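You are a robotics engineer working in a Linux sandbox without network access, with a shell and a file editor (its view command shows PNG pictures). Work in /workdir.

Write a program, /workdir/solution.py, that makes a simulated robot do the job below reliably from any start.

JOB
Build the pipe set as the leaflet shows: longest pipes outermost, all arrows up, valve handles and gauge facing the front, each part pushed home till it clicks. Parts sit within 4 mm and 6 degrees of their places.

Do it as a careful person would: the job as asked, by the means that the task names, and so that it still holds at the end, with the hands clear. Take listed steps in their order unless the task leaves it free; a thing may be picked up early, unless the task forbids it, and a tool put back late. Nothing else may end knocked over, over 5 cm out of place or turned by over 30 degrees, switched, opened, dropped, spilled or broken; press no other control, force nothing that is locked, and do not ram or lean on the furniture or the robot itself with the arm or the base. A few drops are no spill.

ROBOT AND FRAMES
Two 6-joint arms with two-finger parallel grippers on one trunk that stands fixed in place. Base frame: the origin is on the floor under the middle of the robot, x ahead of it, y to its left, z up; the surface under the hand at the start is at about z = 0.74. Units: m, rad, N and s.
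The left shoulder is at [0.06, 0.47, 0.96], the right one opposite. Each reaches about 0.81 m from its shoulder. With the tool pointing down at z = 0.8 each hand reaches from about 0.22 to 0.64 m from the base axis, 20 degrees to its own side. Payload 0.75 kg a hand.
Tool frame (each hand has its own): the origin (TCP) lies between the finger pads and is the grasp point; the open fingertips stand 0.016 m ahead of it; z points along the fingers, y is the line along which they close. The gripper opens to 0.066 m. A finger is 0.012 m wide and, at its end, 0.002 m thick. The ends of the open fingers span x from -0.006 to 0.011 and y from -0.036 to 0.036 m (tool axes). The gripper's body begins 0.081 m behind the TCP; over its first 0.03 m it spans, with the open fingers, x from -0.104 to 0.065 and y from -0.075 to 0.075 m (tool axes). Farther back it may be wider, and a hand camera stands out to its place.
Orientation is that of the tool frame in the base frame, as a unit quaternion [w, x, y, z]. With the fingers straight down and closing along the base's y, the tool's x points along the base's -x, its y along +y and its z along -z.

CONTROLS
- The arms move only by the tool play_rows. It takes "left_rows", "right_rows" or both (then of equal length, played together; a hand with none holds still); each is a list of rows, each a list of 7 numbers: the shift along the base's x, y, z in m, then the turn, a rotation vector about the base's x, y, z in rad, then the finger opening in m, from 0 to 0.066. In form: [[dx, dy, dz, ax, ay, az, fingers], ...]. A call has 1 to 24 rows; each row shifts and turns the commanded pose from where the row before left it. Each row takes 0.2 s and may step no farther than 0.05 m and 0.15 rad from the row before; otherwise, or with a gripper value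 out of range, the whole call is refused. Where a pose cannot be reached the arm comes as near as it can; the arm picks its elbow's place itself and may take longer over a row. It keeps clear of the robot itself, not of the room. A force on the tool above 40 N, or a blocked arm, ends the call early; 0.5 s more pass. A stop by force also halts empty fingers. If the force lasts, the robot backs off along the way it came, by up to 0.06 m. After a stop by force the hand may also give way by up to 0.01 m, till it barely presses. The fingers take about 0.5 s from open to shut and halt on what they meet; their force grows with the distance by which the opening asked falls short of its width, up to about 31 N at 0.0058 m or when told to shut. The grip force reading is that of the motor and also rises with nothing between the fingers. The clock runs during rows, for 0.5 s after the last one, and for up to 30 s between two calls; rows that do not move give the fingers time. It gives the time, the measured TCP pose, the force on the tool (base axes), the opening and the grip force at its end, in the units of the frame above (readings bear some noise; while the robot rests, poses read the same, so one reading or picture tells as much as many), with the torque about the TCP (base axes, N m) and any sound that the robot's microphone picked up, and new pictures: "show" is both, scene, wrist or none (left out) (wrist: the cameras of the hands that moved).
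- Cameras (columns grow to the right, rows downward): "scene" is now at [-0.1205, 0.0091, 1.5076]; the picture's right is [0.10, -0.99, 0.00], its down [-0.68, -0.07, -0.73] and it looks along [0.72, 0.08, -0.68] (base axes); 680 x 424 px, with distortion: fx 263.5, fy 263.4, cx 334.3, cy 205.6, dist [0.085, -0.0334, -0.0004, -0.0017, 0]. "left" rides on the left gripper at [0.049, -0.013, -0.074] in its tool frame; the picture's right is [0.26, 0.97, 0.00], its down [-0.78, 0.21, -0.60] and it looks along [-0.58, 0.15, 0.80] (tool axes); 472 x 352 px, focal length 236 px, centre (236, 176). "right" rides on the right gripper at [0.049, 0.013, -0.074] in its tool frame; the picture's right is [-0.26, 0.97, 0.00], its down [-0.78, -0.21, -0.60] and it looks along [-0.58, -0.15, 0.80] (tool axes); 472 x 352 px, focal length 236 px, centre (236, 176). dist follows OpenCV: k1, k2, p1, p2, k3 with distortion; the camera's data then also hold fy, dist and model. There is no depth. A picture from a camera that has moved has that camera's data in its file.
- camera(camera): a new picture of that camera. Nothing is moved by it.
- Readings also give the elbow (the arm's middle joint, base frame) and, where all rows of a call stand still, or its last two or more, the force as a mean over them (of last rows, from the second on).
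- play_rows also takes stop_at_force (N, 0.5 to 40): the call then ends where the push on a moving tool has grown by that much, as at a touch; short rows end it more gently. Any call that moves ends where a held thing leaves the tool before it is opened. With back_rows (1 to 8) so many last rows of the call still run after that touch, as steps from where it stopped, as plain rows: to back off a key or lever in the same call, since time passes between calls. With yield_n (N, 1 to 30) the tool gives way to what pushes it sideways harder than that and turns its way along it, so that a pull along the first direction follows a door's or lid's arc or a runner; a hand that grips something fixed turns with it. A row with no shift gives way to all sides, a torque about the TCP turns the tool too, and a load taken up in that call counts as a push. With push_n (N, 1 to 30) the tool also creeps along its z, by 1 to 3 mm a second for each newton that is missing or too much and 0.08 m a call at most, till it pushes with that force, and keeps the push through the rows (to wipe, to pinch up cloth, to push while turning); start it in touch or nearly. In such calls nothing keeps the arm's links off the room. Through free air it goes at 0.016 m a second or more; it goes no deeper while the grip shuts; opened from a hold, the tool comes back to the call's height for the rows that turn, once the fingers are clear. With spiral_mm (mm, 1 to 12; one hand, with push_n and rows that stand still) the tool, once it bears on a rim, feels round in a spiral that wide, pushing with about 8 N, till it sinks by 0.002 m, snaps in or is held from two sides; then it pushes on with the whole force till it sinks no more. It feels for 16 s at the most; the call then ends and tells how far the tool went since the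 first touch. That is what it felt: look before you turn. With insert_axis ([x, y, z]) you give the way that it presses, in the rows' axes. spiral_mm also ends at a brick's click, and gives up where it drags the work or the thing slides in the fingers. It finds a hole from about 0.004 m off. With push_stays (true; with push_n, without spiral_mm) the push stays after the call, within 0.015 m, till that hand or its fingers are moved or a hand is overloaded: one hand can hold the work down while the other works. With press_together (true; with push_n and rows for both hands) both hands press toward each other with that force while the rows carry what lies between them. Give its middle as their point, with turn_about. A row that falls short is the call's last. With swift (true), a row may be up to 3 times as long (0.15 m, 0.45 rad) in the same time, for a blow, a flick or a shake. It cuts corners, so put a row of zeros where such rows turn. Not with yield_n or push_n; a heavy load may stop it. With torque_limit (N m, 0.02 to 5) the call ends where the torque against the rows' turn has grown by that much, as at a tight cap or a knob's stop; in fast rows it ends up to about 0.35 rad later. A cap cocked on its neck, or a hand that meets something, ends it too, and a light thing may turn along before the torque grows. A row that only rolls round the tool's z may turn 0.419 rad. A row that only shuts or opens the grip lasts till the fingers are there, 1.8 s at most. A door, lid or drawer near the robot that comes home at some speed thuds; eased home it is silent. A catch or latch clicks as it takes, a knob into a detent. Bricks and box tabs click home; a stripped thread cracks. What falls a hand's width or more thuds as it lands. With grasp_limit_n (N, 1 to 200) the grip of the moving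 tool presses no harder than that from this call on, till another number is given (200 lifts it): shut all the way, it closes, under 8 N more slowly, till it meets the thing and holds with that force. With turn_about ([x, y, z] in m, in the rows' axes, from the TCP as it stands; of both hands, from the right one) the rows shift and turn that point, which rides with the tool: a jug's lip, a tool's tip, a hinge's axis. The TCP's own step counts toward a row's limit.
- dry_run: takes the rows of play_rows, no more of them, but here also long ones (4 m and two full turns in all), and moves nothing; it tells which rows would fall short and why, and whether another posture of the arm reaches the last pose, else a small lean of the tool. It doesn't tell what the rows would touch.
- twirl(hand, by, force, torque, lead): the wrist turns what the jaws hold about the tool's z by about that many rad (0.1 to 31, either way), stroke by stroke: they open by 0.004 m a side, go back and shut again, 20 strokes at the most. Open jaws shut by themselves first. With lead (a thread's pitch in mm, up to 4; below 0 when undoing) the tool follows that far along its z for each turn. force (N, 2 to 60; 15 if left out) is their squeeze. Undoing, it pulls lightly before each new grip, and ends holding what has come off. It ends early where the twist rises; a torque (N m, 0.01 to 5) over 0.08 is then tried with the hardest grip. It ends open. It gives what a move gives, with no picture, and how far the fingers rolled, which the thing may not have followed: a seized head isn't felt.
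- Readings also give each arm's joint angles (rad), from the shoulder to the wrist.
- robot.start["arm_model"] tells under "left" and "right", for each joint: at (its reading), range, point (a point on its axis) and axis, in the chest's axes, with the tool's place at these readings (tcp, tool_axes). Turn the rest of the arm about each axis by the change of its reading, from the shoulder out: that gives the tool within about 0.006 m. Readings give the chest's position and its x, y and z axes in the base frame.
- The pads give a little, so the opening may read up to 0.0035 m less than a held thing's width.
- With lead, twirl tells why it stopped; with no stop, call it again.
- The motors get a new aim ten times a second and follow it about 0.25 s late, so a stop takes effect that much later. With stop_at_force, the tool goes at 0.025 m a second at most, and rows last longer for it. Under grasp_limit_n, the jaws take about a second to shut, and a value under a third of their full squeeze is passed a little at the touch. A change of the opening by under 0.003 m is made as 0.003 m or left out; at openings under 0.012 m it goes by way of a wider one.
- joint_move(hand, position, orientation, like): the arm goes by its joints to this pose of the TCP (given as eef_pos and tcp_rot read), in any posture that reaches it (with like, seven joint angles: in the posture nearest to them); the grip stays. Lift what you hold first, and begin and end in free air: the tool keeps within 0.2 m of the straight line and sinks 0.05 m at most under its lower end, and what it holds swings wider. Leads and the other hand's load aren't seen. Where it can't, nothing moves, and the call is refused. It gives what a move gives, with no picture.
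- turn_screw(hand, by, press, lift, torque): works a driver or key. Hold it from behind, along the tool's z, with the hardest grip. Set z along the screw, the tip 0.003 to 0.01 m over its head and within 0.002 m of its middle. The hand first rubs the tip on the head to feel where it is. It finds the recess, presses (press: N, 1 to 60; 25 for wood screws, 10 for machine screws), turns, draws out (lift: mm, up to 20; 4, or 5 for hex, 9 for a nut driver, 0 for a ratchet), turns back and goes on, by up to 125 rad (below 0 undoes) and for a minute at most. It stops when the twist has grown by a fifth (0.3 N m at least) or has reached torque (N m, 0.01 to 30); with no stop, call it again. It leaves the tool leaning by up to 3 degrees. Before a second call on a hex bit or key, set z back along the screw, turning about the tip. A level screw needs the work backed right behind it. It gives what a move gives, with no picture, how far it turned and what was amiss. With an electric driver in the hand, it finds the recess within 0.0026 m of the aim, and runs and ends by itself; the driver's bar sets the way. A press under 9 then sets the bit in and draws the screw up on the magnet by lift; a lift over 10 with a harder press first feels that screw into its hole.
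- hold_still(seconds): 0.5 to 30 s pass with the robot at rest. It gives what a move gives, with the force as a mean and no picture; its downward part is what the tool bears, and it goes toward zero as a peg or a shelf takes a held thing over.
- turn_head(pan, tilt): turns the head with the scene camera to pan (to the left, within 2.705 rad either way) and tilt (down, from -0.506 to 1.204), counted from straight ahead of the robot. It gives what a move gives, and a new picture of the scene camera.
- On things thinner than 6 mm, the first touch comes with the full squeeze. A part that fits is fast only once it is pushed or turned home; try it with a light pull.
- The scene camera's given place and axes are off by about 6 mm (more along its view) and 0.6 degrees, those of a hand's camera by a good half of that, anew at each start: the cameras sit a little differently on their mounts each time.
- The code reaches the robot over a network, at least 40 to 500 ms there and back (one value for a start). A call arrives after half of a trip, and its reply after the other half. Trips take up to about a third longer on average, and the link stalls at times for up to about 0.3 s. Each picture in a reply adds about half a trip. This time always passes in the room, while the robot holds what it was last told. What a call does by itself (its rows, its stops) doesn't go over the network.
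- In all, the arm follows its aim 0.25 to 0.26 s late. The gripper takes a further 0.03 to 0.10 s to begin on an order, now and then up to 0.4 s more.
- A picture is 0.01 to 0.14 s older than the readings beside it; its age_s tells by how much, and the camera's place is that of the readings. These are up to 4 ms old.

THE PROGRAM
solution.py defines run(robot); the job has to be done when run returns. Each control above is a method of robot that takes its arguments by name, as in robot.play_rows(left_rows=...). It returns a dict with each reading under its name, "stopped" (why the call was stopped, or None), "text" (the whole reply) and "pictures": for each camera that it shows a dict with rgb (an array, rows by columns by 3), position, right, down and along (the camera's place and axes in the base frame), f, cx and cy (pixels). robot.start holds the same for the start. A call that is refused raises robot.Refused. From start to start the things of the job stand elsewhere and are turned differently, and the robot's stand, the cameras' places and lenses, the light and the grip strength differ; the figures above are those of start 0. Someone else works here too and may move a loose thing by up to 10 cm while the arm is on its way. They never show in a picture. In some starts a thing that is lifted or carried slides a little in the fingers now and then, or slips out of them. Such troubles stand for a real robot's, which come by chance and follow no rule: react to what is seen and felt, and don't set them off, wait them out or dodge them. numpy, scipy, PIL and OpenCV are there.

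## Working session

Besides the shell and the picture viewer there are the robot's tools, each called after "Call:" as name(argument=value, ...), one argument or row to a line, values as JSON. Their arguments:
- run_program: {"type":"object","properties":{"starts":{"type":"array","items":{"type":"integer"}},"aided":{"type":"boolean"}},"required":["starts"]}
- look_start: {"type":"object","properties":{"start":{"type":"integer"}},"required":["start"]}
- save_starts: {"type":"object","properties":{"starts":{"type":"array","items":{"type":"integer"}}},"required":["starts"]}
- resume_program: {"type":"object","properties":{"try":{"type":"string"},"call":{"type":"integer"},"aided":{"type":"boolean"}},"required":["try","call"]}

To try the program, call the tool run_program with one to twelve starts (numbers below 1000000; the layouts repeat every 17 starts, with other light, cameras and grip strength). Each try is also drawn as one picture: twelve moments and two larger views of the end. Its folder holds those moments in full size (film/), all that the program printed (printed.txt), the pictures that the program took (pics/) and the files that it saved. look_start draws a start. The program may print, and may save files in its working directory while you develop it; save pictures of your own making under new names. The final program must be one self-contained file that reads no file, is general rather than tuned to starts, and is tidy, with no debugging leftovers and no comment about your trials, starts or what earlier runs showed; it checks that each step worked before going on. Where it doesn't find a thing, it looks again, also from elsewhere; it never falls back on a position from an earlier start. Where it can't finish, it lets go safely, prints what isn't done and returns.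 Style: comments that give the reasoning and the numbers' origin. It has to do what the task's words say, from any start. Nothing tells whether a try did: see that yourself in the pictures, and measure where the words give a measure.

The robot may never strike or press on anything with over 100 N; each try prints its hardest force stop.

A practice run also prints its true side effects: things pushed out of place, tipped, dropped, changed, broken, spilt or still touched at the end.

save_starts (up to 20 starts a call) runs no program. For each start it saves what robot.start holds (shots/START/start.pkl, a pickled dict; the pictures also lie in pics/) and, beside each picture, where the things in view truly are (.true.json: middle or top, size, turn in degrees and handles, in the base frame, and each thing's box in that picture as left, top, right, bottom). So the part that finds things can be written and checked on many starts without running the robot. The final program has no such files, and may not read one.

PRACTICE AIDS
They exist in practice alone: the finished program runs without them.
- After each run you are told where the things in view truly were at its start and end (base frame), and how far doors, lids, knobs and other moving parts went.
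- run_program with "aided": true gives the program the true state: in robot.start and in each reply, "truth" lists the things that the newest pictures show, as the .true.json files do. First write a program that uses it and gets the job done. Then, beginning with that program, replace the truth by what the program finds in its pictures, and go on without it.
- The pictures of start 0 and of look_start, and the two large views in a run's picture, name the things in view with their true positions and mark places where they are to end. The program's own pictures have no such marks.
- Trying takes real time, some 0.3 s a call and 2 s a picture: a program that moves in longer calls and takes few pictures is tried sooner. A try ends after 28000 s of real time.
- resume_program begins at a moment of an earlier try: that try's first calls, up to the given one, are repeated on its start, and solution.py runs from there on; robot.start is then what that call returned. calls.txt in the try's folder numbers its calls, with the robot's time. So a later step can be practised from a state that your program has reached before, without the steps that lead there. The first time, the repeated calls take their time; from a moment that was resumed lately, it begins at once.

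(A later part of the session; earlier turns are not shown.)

```bash
cd /workdir; cat dev/s/pa_work.py
```

```text
# ----------------------------------------------------------------------------------------------
# Picking up, setting down and pushing home.
# ----------------------------------------------------------------------------------------------

BACK = pose(-STAND_OFF * Z)
IN_HAND = leave([2.5, 1, 2.5], [3, 5, 3])  # the pads centre a part, but it may slide and swing between them
BETWEEN_ARMS = leave(3, 1.5)               # how far the two arms differ on where a thing is
NEAR = 4 * MM                              # the last gap between a part and what it goes in
# A fitting clicks at 15 to 24 N, and the joints' friction takes up some of each push.
PUSHES, HARDEST_PUSH = range(13, 54, 4), 31
FINGERTIP = np.array([8, 0, 16]) * MM  # the lowest corner of leaning fingers
PRESSING_OPENING = 13 * MM             # too wide for the tips to wedge in a bore, narrow enough for the plug's head


def foot(part):
    return part.pose()[:3, 3]


def miss(part):
    """How far the part's foot is from home, and how it is turned, in the axes of its seat."""
    return twist_between(np.eye(4), inv(part.base.pose() @ part.seat) @ part.pose())


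def tool_at(part, gap):
    """The pose of the holding hand that has the part so far above its home."""
    return part.base.pose() @ pose(gap * Z) @ part.seat @ inv(part.local)


def confirm(thing, tallies):
    """Make sure that a fit has found enough of the edges of a thing and of what sits in it."""
    tally = sum(tally for t, tally in tallies.items() if thing in t.lineage())
    LOG('      support', thing.name, tally.round(), tally[0] / (tally[1] + 1))  #D
    if gone(tally):
        raise Trouble("the %s is not where it was" % thing.name)


class Hands(World):
    def refit(self, views, part, freedom):
        """Fit a part from where it is thought to be and from around there, and keep the best."""
        tried, before = [], part.local
        offsets = 2.4 * np.diag(freedom)[freedom >= leave(2, 4)]
        for offset in (np.zeros(6), *offsets, *-offsets):
            part.local = moved(before, offset, np.zeros(3))
            tallies = fit(views, {part: freedom}, self.scene, 10, slack=dict.fromkeys(views, 0))
            found, due = tallies[part]
            tried.append((found - 0.35 * due + 4 * (not offset.any()), part.local, tallies))
        _, part.local, tallies = max(tried, key=lambda t: t[0])
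        LOG('    refit', (apply(part.local, part.middle) - apply(before, part.middle)) / MM, twist_between(before, part.local)[3:] / DEG, np.round([t[0] for t in tried]), tallies[part].round())  #D
        return tallies

    def inspect(self, part):
        """Look closely at a part that is not held: is it still there, and which way round is it?"""
        T = part.pose()
        # From the side, so that its outline tells most, and with the handle or dial in view.
        views = self.look_at(apply(T, part.shape.points[::len(part.shape.points) // 40]), 0.09 + part.shape.radius, 2,
                             lambda d: np.exp(-2 * (d @ T[:3, 2]) ** 2) * (1.3 - part.front * d @ T[:3, 1]) * (d[:, 2] > 0.25))
        if views:
            best_twin(views, part, self.scene, 8)
            confirm(part, fit(views, {part: self.freedom(part, 2, 3)}, self.scene, 4))
            if angle_between(T[:3, :3].ravel(), part.pose()[:3, :3].ravel()) > 0.3:
                part.clues = None
            turn_right_way(views, part, self.scene)
            LOG('    inspect', len(views), (part.centre() - apply(T, part.middle)) / MM, twist_between(T, part.pose())[3:] / DEG)  #D

    def grasp(self, part, move, freedom):
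        """Shut the fingers on a part that rests. A last picture from the hand itself takes out the arm's own error."""
        arm = move.arm
        confirm(part, self.refit(self.pictures(arm), part, freedom))
        goal = part.pose() @ move.grip
        arm.way_out, arm.release = goal @ BACK, move.opening
        self.straight(arm, goal @ pose(-0.03 * Z))
        self.straight(arm, goal, speed=0.01)
        self.settle(arm, goal)
        LOG('      at', twist_between(arm.T, goal) / leave(1, 1), arm.force)  #D
        self.set_opening(arm, 0)
        LOG('      width', arm.width / MM, move.width / MM, arm.squeeze)  #D
        if abs(arm.width + 2 * MM - move.width) > 4 * MM:  # the pads give by about 2 mm
            raise Trouble("the fingers missed the " + part.name)
        arm.held, arm.fumbles, part.parent, part.local = part, 0, arm, inv(move.grip)

    def let_go(self, arm, parent, T):
        """Open the fingers and draw them back; the part is then in that thing, at that pose."""
        arm.held.attach(parent, T)
        arm.held, arm.way_out = None, arm.T @ BACK
        self.relax(arm)
        self.set_opening(arm, arm.release)
        self.back_off(arm)

    def back_off(self, arm):
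        goal, arm.way_out = arm.way_out, None
        self.straight(arm, goal, speed=0.015)

    def look_in_hand(self, arm):
        self.refit(self.pictures(arm), arm.held, IN_HAND)

    def pick(self, part, move):
        arm = move.arm
        self.go(arm, joints_for(arm.side, move.place @ move.grip @ BACK), move.opening)
        self.grasp(part, move, self.freedom(part, 2, 1))
        arm.way_out = pose(move.rise * Z) @ arm.T
        self.back_off(arm)
        self.look_in_hand(arm)

    def take_over(self, part, move):
        arm, giver = move.arm, self.other(move.arm)
        self.go(giver, joints_for(giver.side, move.place @ inv(part.local)))
        self.look_in_hand(giver)
        self.go(arm, joints_for(arm.side, part.pose() @ move.grip @ BACK), move.opening, park=False)
        local = part.local
        part.attach(self.table)  # for the taker it is a thing that rests in the air
        try:
            self.grasp(part, move, BETWEEN_ARMS)
        except Trouble:
            part.parent, part.local = giver, local
            raise
        arm.way_out = None
        self.let_go(giver, arm, part.pose())
        self.look_in_hand(arm)

    def set_down(self, part, move):
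        arm, part.local = move.arm, inv(move.grip)
        self.go(arm, joints_for(arm.side, pose(LIFT * Z) @ move.place @ move.grip))
        self.look_in_hand(arm)
        goal = move.place @ inv(part.local)
        arm.way_out = arm.T
        self.straight(arm, pose(0.01 * Z) @ goal)
        self.straight(arm, pose(-4 * MM * Z) @ goal, speed=0.004)  # the soft joints make a touch of that
        LOG('    set down', twist_between(arm.T, goal) / leave(1, 1), arm.force)  #D
        self.let_go(arm, self.table, move.place)

    def watch(self, arm, part):
        """Bring the other hand's camera to see the joint from another side. Gives the arms that look."""
        other, T = self.other(arm), part.pose()
        points = apply(T, np.vstack([part.shape.points[::len(part.shape.points) // 12],
                                     *(8 * MM * ring(1, 1) + z * Z for z in (0, -HOVER, -HOVER - 0.015))]))
        own = unit((apply(arm.T, arm.camera()[:3, 3]) - foot(part)) * [1, 1, 0])
        # A hard push aims 3 cm beyond home, and the robot refuses an aim that is in the other arm.
        descent = joints_for(arm.side, pose(-np.linspace(0, part.travel + HOVER + 0.03, 4)[:, None] * Z) @ arm.T)

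        def liking(d):
            across = 1.05 - (unit(d * [1, 1, 0]) @ own) ** 2
            return across * np.exp(-((d[:, 2] - 0.3) / 0.45) ** 2) * (1.6 - part.front * d @ T[:3, 1])

        q, seen = self.viewpoint(other, points, 0.13, liking, descent)
        LOG('    watch', seen)  #D
        if seen < 0.3:
            return [arm]
        self.go(other, q, park=False)
        return [arm, other]

    def measure(self, views, part, freedom, board_shift):
        """Fit the part and what it goes in. The first camera is taken as right, so its arm's error drops out."""
        board = part.base.lineage()[-2]
        free = {part: freedom, part.base: leave(0.4, 0.5), board: leave([1, 1, 0.7], [0.1, 0.1, 0.25]) * board_shift}
        before = {t: t.local for t in free}  #D
        tallies = fit(views, free, self.scene, 10, slack=dict(zip(views, (0, leave(2.5, 0.4)))))
        LOG('    measure', *[(np.r_[apply(t.local, t.middle) - apply(b, t.middle), twist_between(b, t.local)[3:]] / leave(1, 1), round(support(tallies[t]), 2)) for t, b in before.items()])  #D
        confirm(board, tallies)
        return tallies

    def line_up(self, arms, part):
        """From hovering over the seat, come down to a small gap, in line with it."""
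        views = self.pictures(*arms)
        self.refit(views[:1], part, IN_HAND)
        self.measure(views, part, IN_HAND, 3)
        confirm(part, self.refit(views, part, IN_HAND))
        turn_right_way(views, part, self.scene)
        LOG('    miss', miss(part) / leave(1, 1))  #D
        if norm(miss(part)[3:]) > 25 * DEG:
            raise Trouble("the %s is held another way than planned" % part.name)
        for _ in range(4):
            # Coming down to the gap leaves the joints' friction as it will be on the way in.
            self.straight(arms[0], tool_at(part, part.travel + 0.012), tool_at(part, part.travel + NEAR), speed=0.005)
            self.measure(self.pictures(*arms), part, IN_HAND, 1.5)
            LOG('    miss', miss(part) / leave(1, 1))  #D
            if norm(miss(part)[:2]) < 1.1 * MM and norm(miss(part)[3:]) < 1.5 * DEG:
                break

    def lower(self, arm, part):
        """Go down by stages. A socket's rim is met at once and a cover's lip 12 mm later, so check after each."""
        def down_to(gap):
            self.play({arm: arm.rows_along(paced(arm.side, arm.line(tool_at(part, gap)), 0.005))})
            LOG('    down', round(gap / MM), miss(part) / leave(1, 1), arm.force)  #D
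            return miss(part)[2]

        for aim, needed in part.travel - np.array([(9, 4), (22, 16)]) * MM:
            if down_to(aim) > needed:
                # Widening circles with a light touch let it slip in.
                circles = spin(2, np.arange(24) * 50 * DEG)[..., 0] * np.linspace(1, 4, 24)[:, None] - 4 * Z
                self.play({arm: arm.rows_along(joints_for(arm.side, pose(circles * MM) @ tool_at(part, miss(part)[2])))})
                LOG('    wiggled', miss(part) / leave(1, 1), arm.force)  #D
                if down_to(aim) > needed:
                    raise Trouble("the %s caught on the rim" % part.name)
        down_to(0)

    def push(self, arm, home, point):
        """Push down on a point, harder each time, till the click. Well beyond home it is the pads that slide.

        Tells whether something bore the push.
        """
        q, borne = joints_for(arm.side, home), 0
        for force in PUSHES:
            if self.clicked or norm(arm.force) > HARDEST_PUSH or arm.T[2, 3] < home[2, 3] - 5 * MM:
                break
            self.play({arm: arm.rows_along([q] * 3, arm.give(-force * Z, point=point))})
            borne = max(borne, arm.force[2])
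            LOG('    push', force, twist_between(home, arm.T) / leave(1, 1), arm.force)  #D
        return borne > PUSHES[0]

    def press(self, arm, part):
        """Push a part home with the fingertips on its top, which takes more than the pads' friction does."""
        crown, n = apply(part.pose(), part.crown), 1500
        R = tool_axes(RNG.uniform(-np.pi, np.pi, n), RNG.uniform(0, 1.2, n))
        T = pose(crown - R @ FINGERTIP, R)
        Q = joints_for(arm.side, T)
        costs = awkwardness(Q, T) + norm((Q - arm.q) * JOINT_LEVERS)
        some, fingers = np.argsort(costs)[:200], np.full(200, PRESSING_OPENING)
        costs = costs[some] + tightness(self.space(arm, [part], []), T[some], fingers, fingers, np.full(200, 2 * HOVER))
        if np.isfinite(costs.min()):
            touch = T[some[costs.argmin()]]
            LOG('    press', costs.min(), joints_for(arm.side, touch))  #D
            self.go(arm, joints_for(arm.side, pose(2 * HOVER * Z) @ touch), PRESSING_OPENING)
            arm.way_out = arm.T
            self.straight(arm, pose(NEAR * Z) @ touch, speed=0.01)
            self.push(arm, touch, crown)
            self.back_off(arm)

    def seat(self, part, move):
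        arm, part.local = move.arm, inv(move.grip)
        self.go(arm, joints_for(arm.side, tool_at(part, part.travel + HOVER)))
        arms = self.watch(arm, part)
        arm.way_out = arm.T
        self.line_up(arms, part)
        self.clicked = False
        try:
            self.lower(arm, part)
            borne = self.push(arm, tool_at(part, 0), foot(part))
            if not borne or part.crown is None:
                raise Trouble("the %s did not click" % part.name)
        except Trouble:
            if not self.clicked:  # once it has clicked it is fast, and pulling at it would lift the board
                raise
        try:
            self.let_go(arm, part.base, part.base.pose() @ part.seat)
            self.measure(self.pictures(*arms), part, leave([1, 1, 3], [2, 2, 4]), 3)
            part.off = miss(part)
            LOG('    check', miss(part) / leave(1, 1))  #D
            if not self.clicked:
                self.press(arm, part)
        finally:
            if not self.clicked:
                part.attach(self.table)
        if not self.clicked:
            raise Trouble("the %s did not click" % part.name)

    def recover(self):
        """Find out what the hands still hold, and get them out of tight spots."""
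        for arm in self.arms:
            if arm.held and arm.width < EMPTY:
                part, arm.held, self.focus = arm.held, None, arm.held.centre()
                part.parent, part.local = self.table, None
        for arm in self.arms:
            if not arm.held and arm.opening == 0:
                self.set_opening(arm, max(arm.release, arm.width + 0.012))
            if arm.way_out is not None:
                self.back_off(arm)
            if arm.adrift:
                self.jump(arm, arm.q)
                LOG('    resync', arm.side, (arm.aim - arm.reading - lag(arm.side, arm.q)) * 1e3)  #D


# ----------------------------------------------------------------------------------------------
# Deciding what to do next.
# ----------------------------------------------------------------------------------------------

HARD = 2.8           # a pick that costs more has little room for the hand, or is at the end of the arm's reach
SOCKET_REACH = 0.68  # farther from a shoulder, the hand must be too level to hold a cover taken from the table
SLIDE = leave([200, 200, 0], [0, 0, 25])


class Fitter(Hands):
    def __init__(self, robot):
        self.board, holders, self.parts = pipe_set()
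        super().__init__(robot, [self.board, *holders, *self.parts])
        self.unsure = False  # whether the scene has to be looked at again before going on
        self.cleared = []    # the pairs of a part and a neighbour that has been moved for its sake
        self.board_steps = 0

    @property
    def loose(self):
        return [part for part in self.parts if part.parent is self.table and part.local is not None]

    @contextmanager
    def supposing(self, places):
        """For the time being, have things in other places: {thing: (parent, pose there)}."""
        before = {thing: (thing.parent, thing.local) for thing in places}
        try:
            for thing, place in places.items():
                thing.parent, thing.local = place
            yield
        finally:
            for thing, place in before.items():
                thing.parent, thing.local = place

    def free_spots(self, part):
        """Places on the near side of the table with room for a part and a hand, well spread."""
        points = np.vstack([self.strange, *(apply(t.pose(), t.shape.points[::3]) for t in self.scene if t is not part)])
        grid = np.mgrid[0.27:0.48:0.02, -0.45:0.45:0.02].reshape(2, -1).T
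        gap = tree_of(points[:, :2]).query(grid)[0] - norm(part.shape.points[:, :2]).max()
        worth, spots = np.where(gap > 0.02, np.minimum(gap, 0.07) - 0.08 * abs(grid[:, 1]) + 1, 0), []
        while worth.any() and len(spots) < 10:
            spots.append(np.r_[grid[worth.argmax()], 0])
            worth[norm(grid - spots[-1][:2]) < 0.08] = 0
        return spots

    def rise(self, part):
        """How far a part must be lifted to come free; one that has dropped onto its seat has the farthest to go."""
        on_seat = norm(miss(part)[:2]) < 0.01 and abs(miss(part)[2]) < part.travel
        return max(LIFT, on_seat * (part.travel + HOVER - miss(part)[2]))

    def next_move(self, part, aside, daring=0):
        # Straight to its seat if that is easy; else by way of standing it up; else by way of laying it down, too.
        turns = spin(2, TURNS[::3])
        stages = [([], 0), (turns if part.front else turns[:1], 0), (turns @ spin(0, np.resize([-1, 1], 8) * np.pi / 2), 0)]
        if part.parent in self.arms:  # whatever the grip, fingers that point down can let go just over the table
            stages.append((tool_axes(TURNS[::3], 0) @ part.local[:3, :3], 0.012))
        for brush in np.array([0, 2, 4, 6]) * MM:
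            spaces = [self.space(arm, [part], [], brush) for arm in self.arms]
            rests = [part.pose(), part.base.pose() @ part.seat]
            for ways, gap in stages[aside:]:
                for spot, R in itertools.product(self.free_spots(part) if len(ways) else [], ways):
                    rests.append(self.table.local @ pose(spot + Z * (gap - (part.shape.points @ R[2]).min()), R))
                rises = np.r_[self.rise(part), part.travel + HOVER, [LIFT] * (len(rests) - 2)]
                planner = Planner(spaces, part, np.array(rests), rises, daring)
                if not planner.holder and np.isinf(planner.picking_cost()):
                    break
                move = planner.best_move(aside)
                if move.cost < (np.inf if len(ways) else SET_DOWN_COST + 3):
                    LOG('    brush', brush / MM) if brush else 0  #D
                    return move
        raise Trouble("neither hand can take the %s to its place" % part.name)

    def difficulty(self, part, without=(), margin=0):
        """What it costs to pick the part up, were those things not there; up to twice what counts as hard."""
        spaces = [self.space(arm, [part, *without], [], -margin) for arm in self.arms]
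        return min(Planner(spaces, part, np.array([part.pose()] * 2), np.array([LIFT] * 2)).picking_cost(), 2 * HARD)

    def in_the_way(self, part):
        """A loose neighbour that makes it hard to pick the part up, and is itself easier to take."""
        cost = self.difficulty(part)
        for other in sorted(self.loose, key=lambda p: norm(p.centre() - part.centre()))[1:4] if cost > HARD else ():
            if (part, other) not in self.cleared and max(self.difficulty(part, [other]), self.difficulty(other)) < cost - 1:
                self.cleared.append((part, other))
                return other

    def better_board_place(self):
        """Where the board should go if a socket is out of reach or it bars the way to a part.

        Gives that pose, or None if it may stay, and the loose parts that are in its way.
        """
        board, now = self.board, self.board.pose()
        barred = [part for part in self.loose if self.difficulty(part, self.loose) > 1.8 * HARD
                  and self.difficulty(part, [*self.loose, board]) < 1.8 * HARD]
        twists = np.vstack([np.zeros(6), RNG.uniform(-1, 1, (4000, 6)) * RNG.uniform(0, 1, (4000, 1)) * SLIDE])
        places = moved(now, twists, now[:3, 3])
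        sockets = apply(places, [part.seat[:3, 3] for part in self.parts if part.base is board])
        reach = np.min([norm((sockets - shoulder)[..., :2]) for shoulder in SHOULDER.values()], 0).max(1)
        if not barred and reach[0] < SOCKET_REACH + 0.01:
            return None, []
        others = {t: apply(t.pose(), t.shape.points) for t in self.scene if board not in t.lineage()} | {None: self.strange}
        outlines = [p[thinned(p * [1, 1, 0], 8 * MM)] for p in others.values()]

        def gaps(twist):
            """The gap between the board, moved by that much, and each other thing, seen from above."""
            back = inv(moved(now, twist, now[:3, 3]))
            return np.array([(abs(apply(back, p)[:, :2]) - BOARD_HALF).max(1).min(initial=1) for p in outlines])

        least, tried = np.minimum(gaps(twists[0]) - MM, 8 * MM), []
        costs = 100 * np.maximum(reach - SOCKET_REACH, 0) + norm(twists * [8, 8, 0, 0, 0, 2])
        for k in np.argsort(costs + bool(barred) * RNG.uniform(0, 3, len(costs)) * (costs > costs[0])):
            sweep = np.array([gaps(share * twists[k]) for share in (0.25, 0.5, 0.75, 1)])
            struck = (sweep < least).any(0)
            in_way = list(itertools.compress(others, struck))
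            if set(in_way) <= set(self.loose) - set(barred):
                with self.supposing({board: (None, places[k])}):
                    picks = sum(self.difficulty(part, self.loose, 6 * MM) for part in barred)  # it won't land exactly
                tried.append((costs[k] + picks + np.exp(-sweep[-1, ~struck] / 0.015).sum() + len(in_way), k, in_way))
            if len(tried) > 80:
                break
        _, k, in_way = min(tried)
        LOG('  board', [p.name for p in barred], reach[0], np.array([t[0] for t in sorted(tried)[:4]]), twists[k] / leave(1, 1), reach[k], [p.name for p in in_way])  #D
        return places[k] if k else None, in_way

    def slide_board(self, goal):
        """Draw the board over the table by one of its inner sockets."""
        board, self.focus = self.board, self.board.centre()
        spaces = [self.space(arm, [board], []) for arm in self.arms]
        move = Planner(spaces, board, np.array([board.pose(), goal, goal]), np.zeros(3)).best_move(aside=True)
        if np.isinf(move.cost):
            raise Trouble("neither hand can slide the board")
        arm = move.arm
        LOG('BOARD slide', arm.side, move.cost)  #D
        self.go(arm, joints_for(arm.side, move.place @ move.grip @ BACK), move.opening)
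        self.grasp(board, move, RESTING)
        try:
            self.straight(arm, goal @ move.grip, speed=0.008)
            LOG('    slid', twist_between(arm.T, goal @ move.grip) / leave(1, 1), arm.force)  #D
        finally:
            self.let_go(arm, self.table, board.pose())
        self.unsure, self.focus = True, board.centre()

    def put_straight(self):
        """Undo what the last fit bent to suit one arm."""
        T = self.board.local
        self.board.local = pose(T[:3, 3] * [1, 1, 0], spin(2, np.arctan2(T[1, 0], T[0, 0])))
        for done in (part for part in self.parts if part.parent is part.base):
            done.local = done.seat

    def persist(self, step, *details):
        """Repeat a step till it tells that it is done. It is given the number of troubles that it has had."""
        troubles = 0
        for _ in range(30):
            try:
                if self.board.local is not None:
                    self.put_straight()
                CHECK(self)  #D
                if self.unsure and self.scene:
                    self.recover()
                    self.search(self.focus)
                self.unsure = False
                if step(troubles, *details):
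                    return
            except Trouble as trouble:
                LOG('TROUBLE', trouble)  #D
                self.unsure, troubles = True, troubles + 1
                for arm in self.arms:
                    arm.fumbles += 1
                if troubles > 7:
                    raise
                print("Looking again: %s." % trouble)
        raise Trouble("the work goes round in circles")

    def begin(self, troubles):
        """Survey the table; what is not found then is searched for."""
        if not self.scene:
            self.take_in(self.survey())
        self.unsure = len(self.scene) < len(self.things)
        return not self.unsure

    def place_board(self, troubles):
        """One step of bringing the board to where it leaves room and is within reach. After six it stays as it is."""
        goal, in_way = self.better_board_place()
        self.board_steps += 1
        if goal is None or self.board_steps > 6:
            return True
        for part in in_way:
            self.persist(self.advance, part, True)
        if not in_way:
            self.slide_board(goal)
        return False

    def sort_out(self):
        """Before anything is built, see to it that each part can be taken when its turn comes."""
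        # Of two covers of one colour, the one nearer to the outer pipe goes there.
        for inner, outer in itertools.combinations(self.parts, 2):
            if inner.shape is outer.shape:
                with self.supposing({outer.base: (self.board, outer.base.seat)}):
                    if norm(inner.centre() - outer.base.centre()) < norm(outer.centre() - outer.base.centre()):
                        inner.local, outer.local = outer.local, inner.local
        for k, part in enumerate(self.parts):
            with self.supposing({done: (done.base, done.seat) for done in self.parts[:k]}):
                later = self.difficulty(part, self.loose)
            if later > HARD and self.difficulty(part, self.loose) < later - 0.5:
                self.persist(self.advance, part, True)

    def advance(self, troubles, part, aside=False):
        """One move of a part towards its seat, or aside to a free spot. Tells whether it has got there."""
        if part.parent is part.base:
            return True
        if part.parent is self.table:
            self.focus = part.centre()
            self.inspect(part)
            neighbour = not aside and self.in_the_way(part)
            if neighbour:
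                self.persist(self.advance, neighbour, True)
                return False
        # A grip that has failed twice is given up: the part is set down and taken anew.
        move = self.next_move(part, aside or part.parent in self.arms and part.parent.fumbles == 2, 0.4 * troubles)
        T = move.place @ move.grip  #D
        LOG(part.name.upper(), 'ASIDE' * aside, move.kind, move.arm.side, move.cost, 'pitch', round(np.degrees(np.arctan2(-T[2, 0], -T[2, 2]))), 'at', apply(move.grip, [.003, 0, .004]) / MM, 'q', joints_for(move.arm.side, T))  #D
        self.focus = move.place[:3, 3]
        getattr(self, move.kind)(part, move)
        return aside and move.kind == "set_down"

    def build(self):
        self.persist(self.begin)
        self.persist(self.place_board)
        self.sort_out()
        for part in self.parts:
            self.persist(self.advance, part)

    def withdraw(self):
        """Put down what is still held, and take both hands away from the work."""
        for arm in 4 * self.arms:  # a round that finds nothing left to do moves nothing
            with suppress(Trouble):
                self.recover()
                if arm.held:
                    self.set_down(arm.held, self.next_move(arm.held, aside=True))
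                self.park(arm)
```

```bash
cd /workdir; cat dev/s/p1_maths.py dev/s/p3_arms.py
```

```text
"""Builds the push-fit pipe set of the leaflet with two soft arms and their hand cameras.

1. Both hands look over the table. The pictures calibrate the arms and show where everything is.
2. If the board bars the way to a part, or its sockets are out of reach, it is drawn aside.
3. Each part, in the leaflet's order, is looked at closely, picked up, passed to the other hand or
   set down where its grip has to change, lined up under both cameras and pushed till it clicks.
4. After any trouble the hands back off, the place is looked at again and the step is planned anew.
"""
import itertools
import re
from contextlib import contextmanager, suppress
from dataclasses import dataclass
from functools import cached_property

import cv2
import numpy as np
from scipy.ndimage import binary_erosion
from scipy.sparse.csgraph import dijkstra
from scipy.spatial import ConvexHull, cKDTree
from scipy.spatial.transform import Rotation

# ----------------------------------------------------------------------------------------------
# Poses. A pose is a 4 x 4 matrix; the helpers also take stacks of them. Units: m, rad, N.
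# ----------------------------------------------------------------------------------------------

MM, DEG = 1e-3, np.pi / 180
X, Y, Z = np.eye(3)
RNG = np.random.default_rng(0)
LOG = CHECK = lambda *a: None  #D


def norm(v):
    return np.linalg.norm(v, axis=-1)


def unit(v):
    return v / (norm(v)[..., None] + 1e-12)


def rot(v):
    """Rotation vector to matrix."""
    v = np.asarray(v, float)
    return Rotation.from_rotvec(v.reshape(-1, 3)).as_matrix().reshape(v.shape + (3,))


def rotvec(R):
    return Rotation.from_matrix(R.reshape(-1, 3, 3)).as_rotvec().reshape(R.shape[:-1])


def spin(axis, angle):
    """Rotation about the coordinate axis number 0, 1 or 2."""
    R = np.zeros(np.shape(angle) + (3, 3))
    j, k = (axis + 1) % 3, (axis + 2) % 3
    R[..., axis, axis] = 1
    R[..., j, j] = R[..., k, k] = np.cos(angle)
    R[..., k, j] = np.sin(angle)
    R[..., j, k] = -R[..., k, j]
    return R


def along(axis):
    """A rotation that takes z to the given direction."""
    z = unit(np.asarray(axis, float))
    x = unit(np.cross(Y if abs(z[1]) < 0.9 else Z, z))
    return np.column_stack([x, np.cross(z, x), z])


def pose(p=(0, 0, 0), R=np.eye(3)):
    T = np.zeros(np.broadcast_shapes(np.shape(p)[:-1], np.shape(R)[:-2]) + (4, 4))
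    T[..., :3, :3], T[..., :3, 3], T[..., 3, 3] = R, p, 1
    return T


def inv(T):
    R = np.swapaxes(T[..., :3, :3], -1, -2)
    return pose(-(R @ T[..., :3, 3:])[..., 0], R)


def apply(T, points):
    """Points of a frame in its parent frame; a stack of poses gives a stack of point sets."""
    points = np.asarray(points)
    shift = T[..., None, :3, 3] if points.ndim > 1 else T[..., :3, 3]
    return points @ np.swapaxes(T[..., :3, :3], -1, -2) + shift


def moved(T, twist, pivot):
    """T shifted by twist[:3] and turned by twist[3:] about the pivot, all in the parent frame."""
    R = rot(twist[..., 3:])
    return pose(pivot + twist[..., :3] - (R @ pivot[..., None])[..., 0], R) @ T


def angle_between(a, b):
    return np.arccos(np.clip((unit(a) * unit(b)).sum(-1), -1, 1))


def turn_between(a, b):
    """The least turn, as a rotation vector, that takes direction a to b."""
    return unit(np.cross(a, b)) * angle_between(a, b)[..., None]


def thinned(points, gap):
    """Indices that keep one point in each cube of that size."""
    return np.unique(np.floor(points / gap).astype(int) @ [1, 1 << 20, 1 << 40], return_index=True)[1]


# ----------------------------------------------------------------------------------------------
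# Kinematics. The lengths and ranges are those of robot.start["arm_model"]. Joints: waist,
# shoulder, elbow, forearm roll, wrist pitch, hand roll.
# ----------------------------------------------------------------------------------------------

SHOULDER = {"left": np.array([0.06, 0.47, 0.96]), "right": np.array([0.06, -0.47, 0.96])}
UPPER_ARM, FOREARM, HAND = np.array([0.06, 0, 0.3]), 0.3, 0.1997
FLANGE_TO_TOOL = spin(1, np.pi / 2)
# Rows are Cartesian, and the arm tracks them badly with a straight wrist or elbow. So the wrist
# pitch stays on its positive side and the elbow a little bent.
Q_LOW = np.array([-1.7, -1.5, 0.42, -2.9, 0.30, -2.9])
Q_HIGH = np.array([1.7, 1.23, 2.95, 2.9, 2.10, 2.9])


def chain(side, q):
    """A point on each joint's axis, the axes, and the tool pose."""
    q = np.moveaxis(np.asarray(q), -1, 0)
    R, frames = np.eye(3), []
    for axis, angle in zip((2, 1, 1, 0, 1, 0), (q[0], q[1], q[2] - np.pi / 2, q[3], q[4], q[5])):
        R = R @ spin(axis, angle)
        frames.append((R, R[..., axis]))
    elbow = SHOULDER[side] + frames[1][0] @ UPPER_ARM
    wrist = elbow + FOREARM * frames[3][1]
    shoulder = np.broadcast_to(SHOULDER[side], elbow.shape)
    return (np.stack([shoulder, shoulder, elbow, wrist, wrist, wrist], -2),
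            np.stack([axis for _, axis in frames], -2),
            pose(wrist + HAND * R[..., 0], R @ FLANGE_TO_TOOL))


def tool_pose(side, q):
    return chain(side, q)[2]


def jacobian(side, q, point=None):
    """How a point of the tool (the TCP if none is given) shifts and turns with each joint."""
    origins, axes, T = chain(side, q)
    lever = (T[:3, 3] if point is None else point) - origins
    return np.hstack([np.cross(axes, lever), axes]).T


def joints_for(side, T):
    """Inverse kinematics, elbow up. Beyond reach the elbow comes out straight, so out of range."""
    R = T[..., :3, :3] @ FLANGE_TO_TOOL.T
    w = T[..., :3, 3] - HAND * R[..., 0] - SHOULDER[side]
    a, b, d = norm(UPPER_ARM), FOREARM, norm(w)
    waist = np.arctan2(w[..., 1], w[..., 0])
    lean = np.arccos(w[..., 2] / d) - np.arccos(np.clip((a * a + d * d - b * b) / (2 * a * d), -1, 1))
    shoulder = lean - np.arctan2(UPPER_ARM[0], UPPER_ARM[2])
    elbow = lean + np.arccos(np.clip((d * d - a * a - b * b) / (2 * a * b), -1, 1)) - shoulder
    M = np.swapaxes(spin(2, waist) @ spin(1, shoulder + elbow - np.pi / 2), -1, -2) @ R
    return np.stack([waist, shoulder, elbow, np.arctan2(M[..., 1, 0], -M[..., 2, 0]),
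                     np.arccos(np.clip(M[..., 0, 0], -1, 1)), np.arctan2(M[..., 0, 1], M[..., 0, 2])], -1)


def leeway(q):
    """How far the nearest joint is from the end of its range; below 0 the pose is out of reach."""
    return np.minimum(q - Q_LOW, Q_HIGH - q).min(-1)


def tool_axes(azimuth, pitch):
    """Fingers leaning from straight down by pitch towards the azimuth, closing level, camera below."""
    return spin(2, azimuth) @ spin(1, np.pi - np.asarray(pitch))
# ----------------------------------------------------------------------------------------------
# The arms. Paths are planned in true joint angles and sent as rows that make up for the joints'
# offsets, sag and friction.
# ----------------------------------------------------------------------------------------------

WIDE, EMPTY = 0.066, 0.005  # finger openings; no part is thinner than 13 mm
# Fitted to where the joints come to rest after moves in free air. A joint stops short of its aim
# by its sag and by its band of friction; the second rows are per N m of the arm's own weight on it.
# The bands are taken on the low side, so that corrections close in rather than swing.
SAG = np.array([(0, -3, -3.5, -1, -0.5, 0), (0, -2.4, -1.2, -12.5, -11.6, -8.9)]) * 1e-3
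BAND = np.array([(4.2, 1.5, 6, 1.5, 1, 3), (0, 1.35, 0, 2, 0, 0)]) * 1e-3
STIFFNESS = np.array([90, 205, 215, 40, 95, 20])  # N m / rad
# The most that is planned for one row: two thirds of the limits, which leaves room for the above.
ROW_SHIFT, ROW_TURN = 0.034, 0.11


class Trouble(Exception):
    """A step did not go as planned; the caller looks again and tries anew."""


def from_quaternion(q):
    return Rotation.from_quat(np.roll(q, -1)).as_matrix()


def twist_between(A, B):
    """Shift and turn, in base axes, that take pose A to pose B."""
    return np.concatenate([B[..., :3, 3] - A[..., :3, 3],
                           rotvec(B[..., :3, :3] @ np.swapaxes(A[..., :3, :3], -1, -2))], -1)


def lag(side, q, going=0):
    """How far each joint's aim must lie from q, for joints that are going up (1), down (-1) or neither."""
    origins, axes, T = chain(side, q)
    # Rough masses of the upper arm, the forearm and the hand, and how many joints bear each.
    lumps = ((0.8, origins[1:3].mean(0), 2), (0.7, origins[2:4].mean(0), 3), (0.9, apply(T, (-0.015, 0, -0.12)), 6))
    weight = sum((np.cross(at - origins, -9.8 * mass * Z) * axes).sum(1) * (np.arange(6) < n) for mass, at, n in lumps)
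    return SAG[0] + SAG[1] * weight + going * (BAND[0] + BAND[1] * abs(weight))


class Arm:
    def __init__(self, side, reply):
        self.side = side
        self.signs = np.array([-1, 1, 1, -1, 1, -1]) if side == "left" else np.ones(6)  # it reads mirrored
        self.errors = np.zeros(12)  # of the six joint readings, then of the camera's mount
        self.opening, self.held, self.palette = WIDE, None, Palette()
        self.release = WIDE  # the opening that lets go of what it holds
        self.fumbles = 0     # the troubles since it last took hold of something
        self.way_out = None  # while it is in a tight spot: the pose to which it backs off
        self.read(reply)
        picture = reply["pictures"][side]
        axes = rot(rotvec(np.column_stack([picture[k] for k in ("right", "down", "along")])))
        self.mount = inv(tool_pose(side, self.reading)) @ pose(picture["position"], axes)
        self.assume(self.reading + lag(side, self.q))

    def read(self, reply):
        q = np.delete(reply[self.side + "_joint angles"], 2) * self.signs
        T = pose(reply[self.side + "_eef_pos"], from_quaternion(reply[self.side + "_tcp_rot"]))
        # The angles are rounded to 1 mrad but the position to 0.1 mm, so that sharpens them.
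        weight = 1 / np.repeat([1e-4, 1e-3, 5e-4], [3, 3, 6])
        A = np.vstack([jacobian(self.side, q), np.eye(6)]) * weight[:, None]
        b = np.r_[twist_between(tool_pose(self.side, q), T), np.zeros(6)] * weight
        self.reading = q + np.linalg.lstsq(A, b, rcond=None)[0]
        self.force = np.array(reply.get(self.side + "_mean force", reply[self.side + "_ft_force"]))
        self.torque = np.array(reply[self.side + "_torque"])
        self.width = reply[self.side + "_gripper_width"]
        self.squeeze = reply[self.side + "_gripper_force"]  #D

    @property
    def q(self):
        return self.reading + self.errors[:6]

    @property
    def T(self):
        return tool_pose(self.side, self.q)

    def camera(self):
        """The camera's pose in the tool frame."""
        return moved(self.mount, self.errors[6:], self.mount[:3, 3])

    def assume(self, aim):
        """Take this as the motors' aim, from which the next rows count."""
        self.aim, self.bias, self.going = aim, np.zeros(6), np.zeros(6)
        self.adrift = False  # whether the aim has been lost track of

    def break_off(self, unplayed, stopped):
        """Work out roughly where the aim is: at the last row that was played or, after a stop, where the torques tell."""
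        T = tool_pose(self.side, self.aim)
        for row in np.array(unplayed)[::-1]:
            T = moved(T, -row[:6], T[:3, 3])
        self.aim, self.adrift = joints_for(self.side, T), True
        if stopped:
            self.aim = self.reading + lag(self.side, self.q) - self.give(self.force, self.torque)

    def give(self, force, torque=(0, 0, 0), point=None):
        """How far the joints' aim must lie ahead for the tool to press that hard."""
        return jacobian(self.side, self.q, point).T @ np.r_[force, torque] / STIFFNESS

    def rows_to(self, aim):
        n = 1
        while True:
            T = tool_pose(self.side, np.linspace(self.aim, aim, n + 1))
            steps = twist_between(T[:-1], T[1:])
            if norm(steps[:, :3]).max() < 0.049 and norm(steps[:, 3:]).max() < 0.148:
                self.aim = aim
                return [[*map(float, step), self.opening] for step in steps]
            n += 1

    def rows_along(self, path, loads=0):
        """Rows through the path's joint angles, each joint aimed ahead in the way that it is going."""
        rows, turned_at = [], self.q
        for q, load in zip(path, np.broadcast_to(loads, np.shape(path))):
            moves = abs(q - turned_at) > 0.7e-3
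            self.going = np.where(moves, np.sign(q - turned_at), self.going)
            turned_at = np.where(moves, q, turned_at)
            rows += self.rows_to(q - self.errors[:6] + lag(self.side, q, self.going) + self.bias + load)
        return rows

    def learn(self, wanted):
        """Allow from now on for half of what a move in free air missed by."""
        self.bias = np.clip(self.bias + np.clip(0.5 * (wanted - self.q), -0.004, 0.004), -0.02, 0.02)

    def rest(self, n):
        return [[0, 0, 0, 0, 0, 0, self.opening]] * n

    def line(self, *poses):
        """Joint angles along straight lines from here through the poses."""
        T = [self.T]
        for B in poses:
            A, step = T[-1], twist_between(T[-1], B)
            share = np.linspace(0, 1, int(norm(step[:3]) / 0.005) + 3)[1:, None]
            T += list(moved(A, share * step, A[:3, 3]))
        Q = joints_for(self.side, np.array(T))
        if leeway(Q[1:]).min() < min(leeway(self.q), 0) - 0.12 or abs(np.diff(Q, axis=0)).max() > 0.6:
            raise Trouble("the %s arm cannot reach along that line" % self.side)
        return Q


def paced(side, Q, row_shift=ROW_SHIFT):
    """One point of a finely divided joint path for each row, easing in and out."""
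    T = tool_pose(side, Q)
    steps = twist_between(T[:-1], T[1:])
    rows = np.max([norm(steps[:, :3]) / row_shift, norm(steps[:, 3:]) / ROW_TURN,
                   abs(np.diff(Q, axis=0)).max(1) / 0.16], 0) + 1e-6
    done = np.r_[0, np.cumsum(rows)]
    n = int(np.ceil(done[-1])) + 2
    speed = np.minimum(np.minimum(np.arange(n), np.arange(n)[::-1]) + 1, 3)
    at = np.cumsum(speed) / speed.sum() * done[-1]
    return np.column_stack([np.interp(at, done, column) for column in Q.T])


class Rig:
    """The robot, with the state of both arms."""

    def __init__(self, robot):
        self.robot = robot
        self.arms = [Arm(side, robot.start) for side in SHOULDER]
        self.clicked = False

    def other(self, arm):
        return self.arms[arm is self.arms[0]]

    def note(self, reply):
        for arm in self.arms:
            arm.read(reply)
        self.clicked |= any(sound in str(reply.get("heard")) for sound in ("snap", "click"))
        LOG('      heard', reply["heard"]) if reply.get("heard") else 0  #D
        return reply

    def play(self, rows, **options):
        """Play rows ({arm: rows}) in as few calls as may be."""
        n = max(map(len, rows.values()))
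        rows = {arm: its + arm.rest(n - len(its)) for arm, its in rows.items()}
        for part in np.array_split(np.arange(n), -(-n // 24)):
            begin, end, stopped = part[0], part[-1] + 1, None
            try:
                sent = {arm.side + "_rows": its[begin:end] for arm, its in rows.items()}
                reply = self.note(self.robot.play_rows(**sent, **options))
                stopped, short = reply["stopped"], re.search(r"row (\d+).*short by", reply["text"])
                problem, end = ("a row fell short", begin + int(short[1])) if short else (stopped, end)
            except self.robot.Refused as refusal:
                problem, end = str(refusal), begin
            if any(arm.held and arm.width < EMPTY for arm in self.arms):
                problem = "the part has slipped out"
            if problem:
                for arm, its in rows.items():
                    arm.break_off(its[end:], stopped)
                raise Trouble(problem)
        return reply

    def follow(self, paths):
        """Move through free air along paced paths ({arm: path})."""
        self.play({arm: arm.rows_along(path) + arm.rest(1) for arm, path in paths.items()})
        for arm, path in paths.items():
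            arm.learn(path[-1])

    def straight(self, arm, *poses, speed=0.02):
        self.follow({arm: paced(arm.side, arm.line(*poses), speed)})

    def settle(self, arm, goal):
        """Small moves, till the tool is about as near to its goal as friction allows, or rests on something."""
        for _ in range(3):
            if arm.force[2] > 10:  # in free air, friction makes it read up to 7 N
                return self.relax(arm)
            if norm(goal[:3, 3] - arm.T[:3, 3]) < 1.2 * MM:
                return
            self.follow({arm: np.tile(arm.line(goal)[-1], (3, 1))})

    def relax(self, arm):
        """Aim the motors at where the joints are, so that the tool stops pressing."""
        arm.going = np.zeros(6)
        self.play({arm: arm.rows_along([arm.q]) + arm.rest(1)})

    def set_opening(self, arm, opening):
        arm.opening = float(np.clip(opening, 0, WIDE))
        self.play({arm: arm.rest(2)})

    def jump(self, arm, q):
        """A joint move. Unlike rows it names a pose outright, so the aim is known exactly after it."""
        aim = q - arm.errors[:6] + lag(arm.side, q)
        T = tool_pose(arm.side, aim)
        try:
            self.note(self.robot.joint_move(
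                hand=arm.side, position=T[:3, 3].tolist(), like=np.insert(aim * arm.signs, 2, 0).tolist(),
                orientation=np.roll(Rotation.from_matrix(T[:3, :3]).as_quat(), 1).tolist()))
            arm.assume(aim)
        except self.robot.Refused:
            self.follow({arm: paced(arm.side, np.linspace(arm.q, q, 20))})

    def pictures(self, *arms):
        """Views of these arms' cameras, all from the same moment."""
        reply = self.play({arm: arm.rest(1) for arm in arms}, show="wrist")
        return [View(reply["pictures"][arm.side], arm, self.other(arm)) for arm in arms]
```

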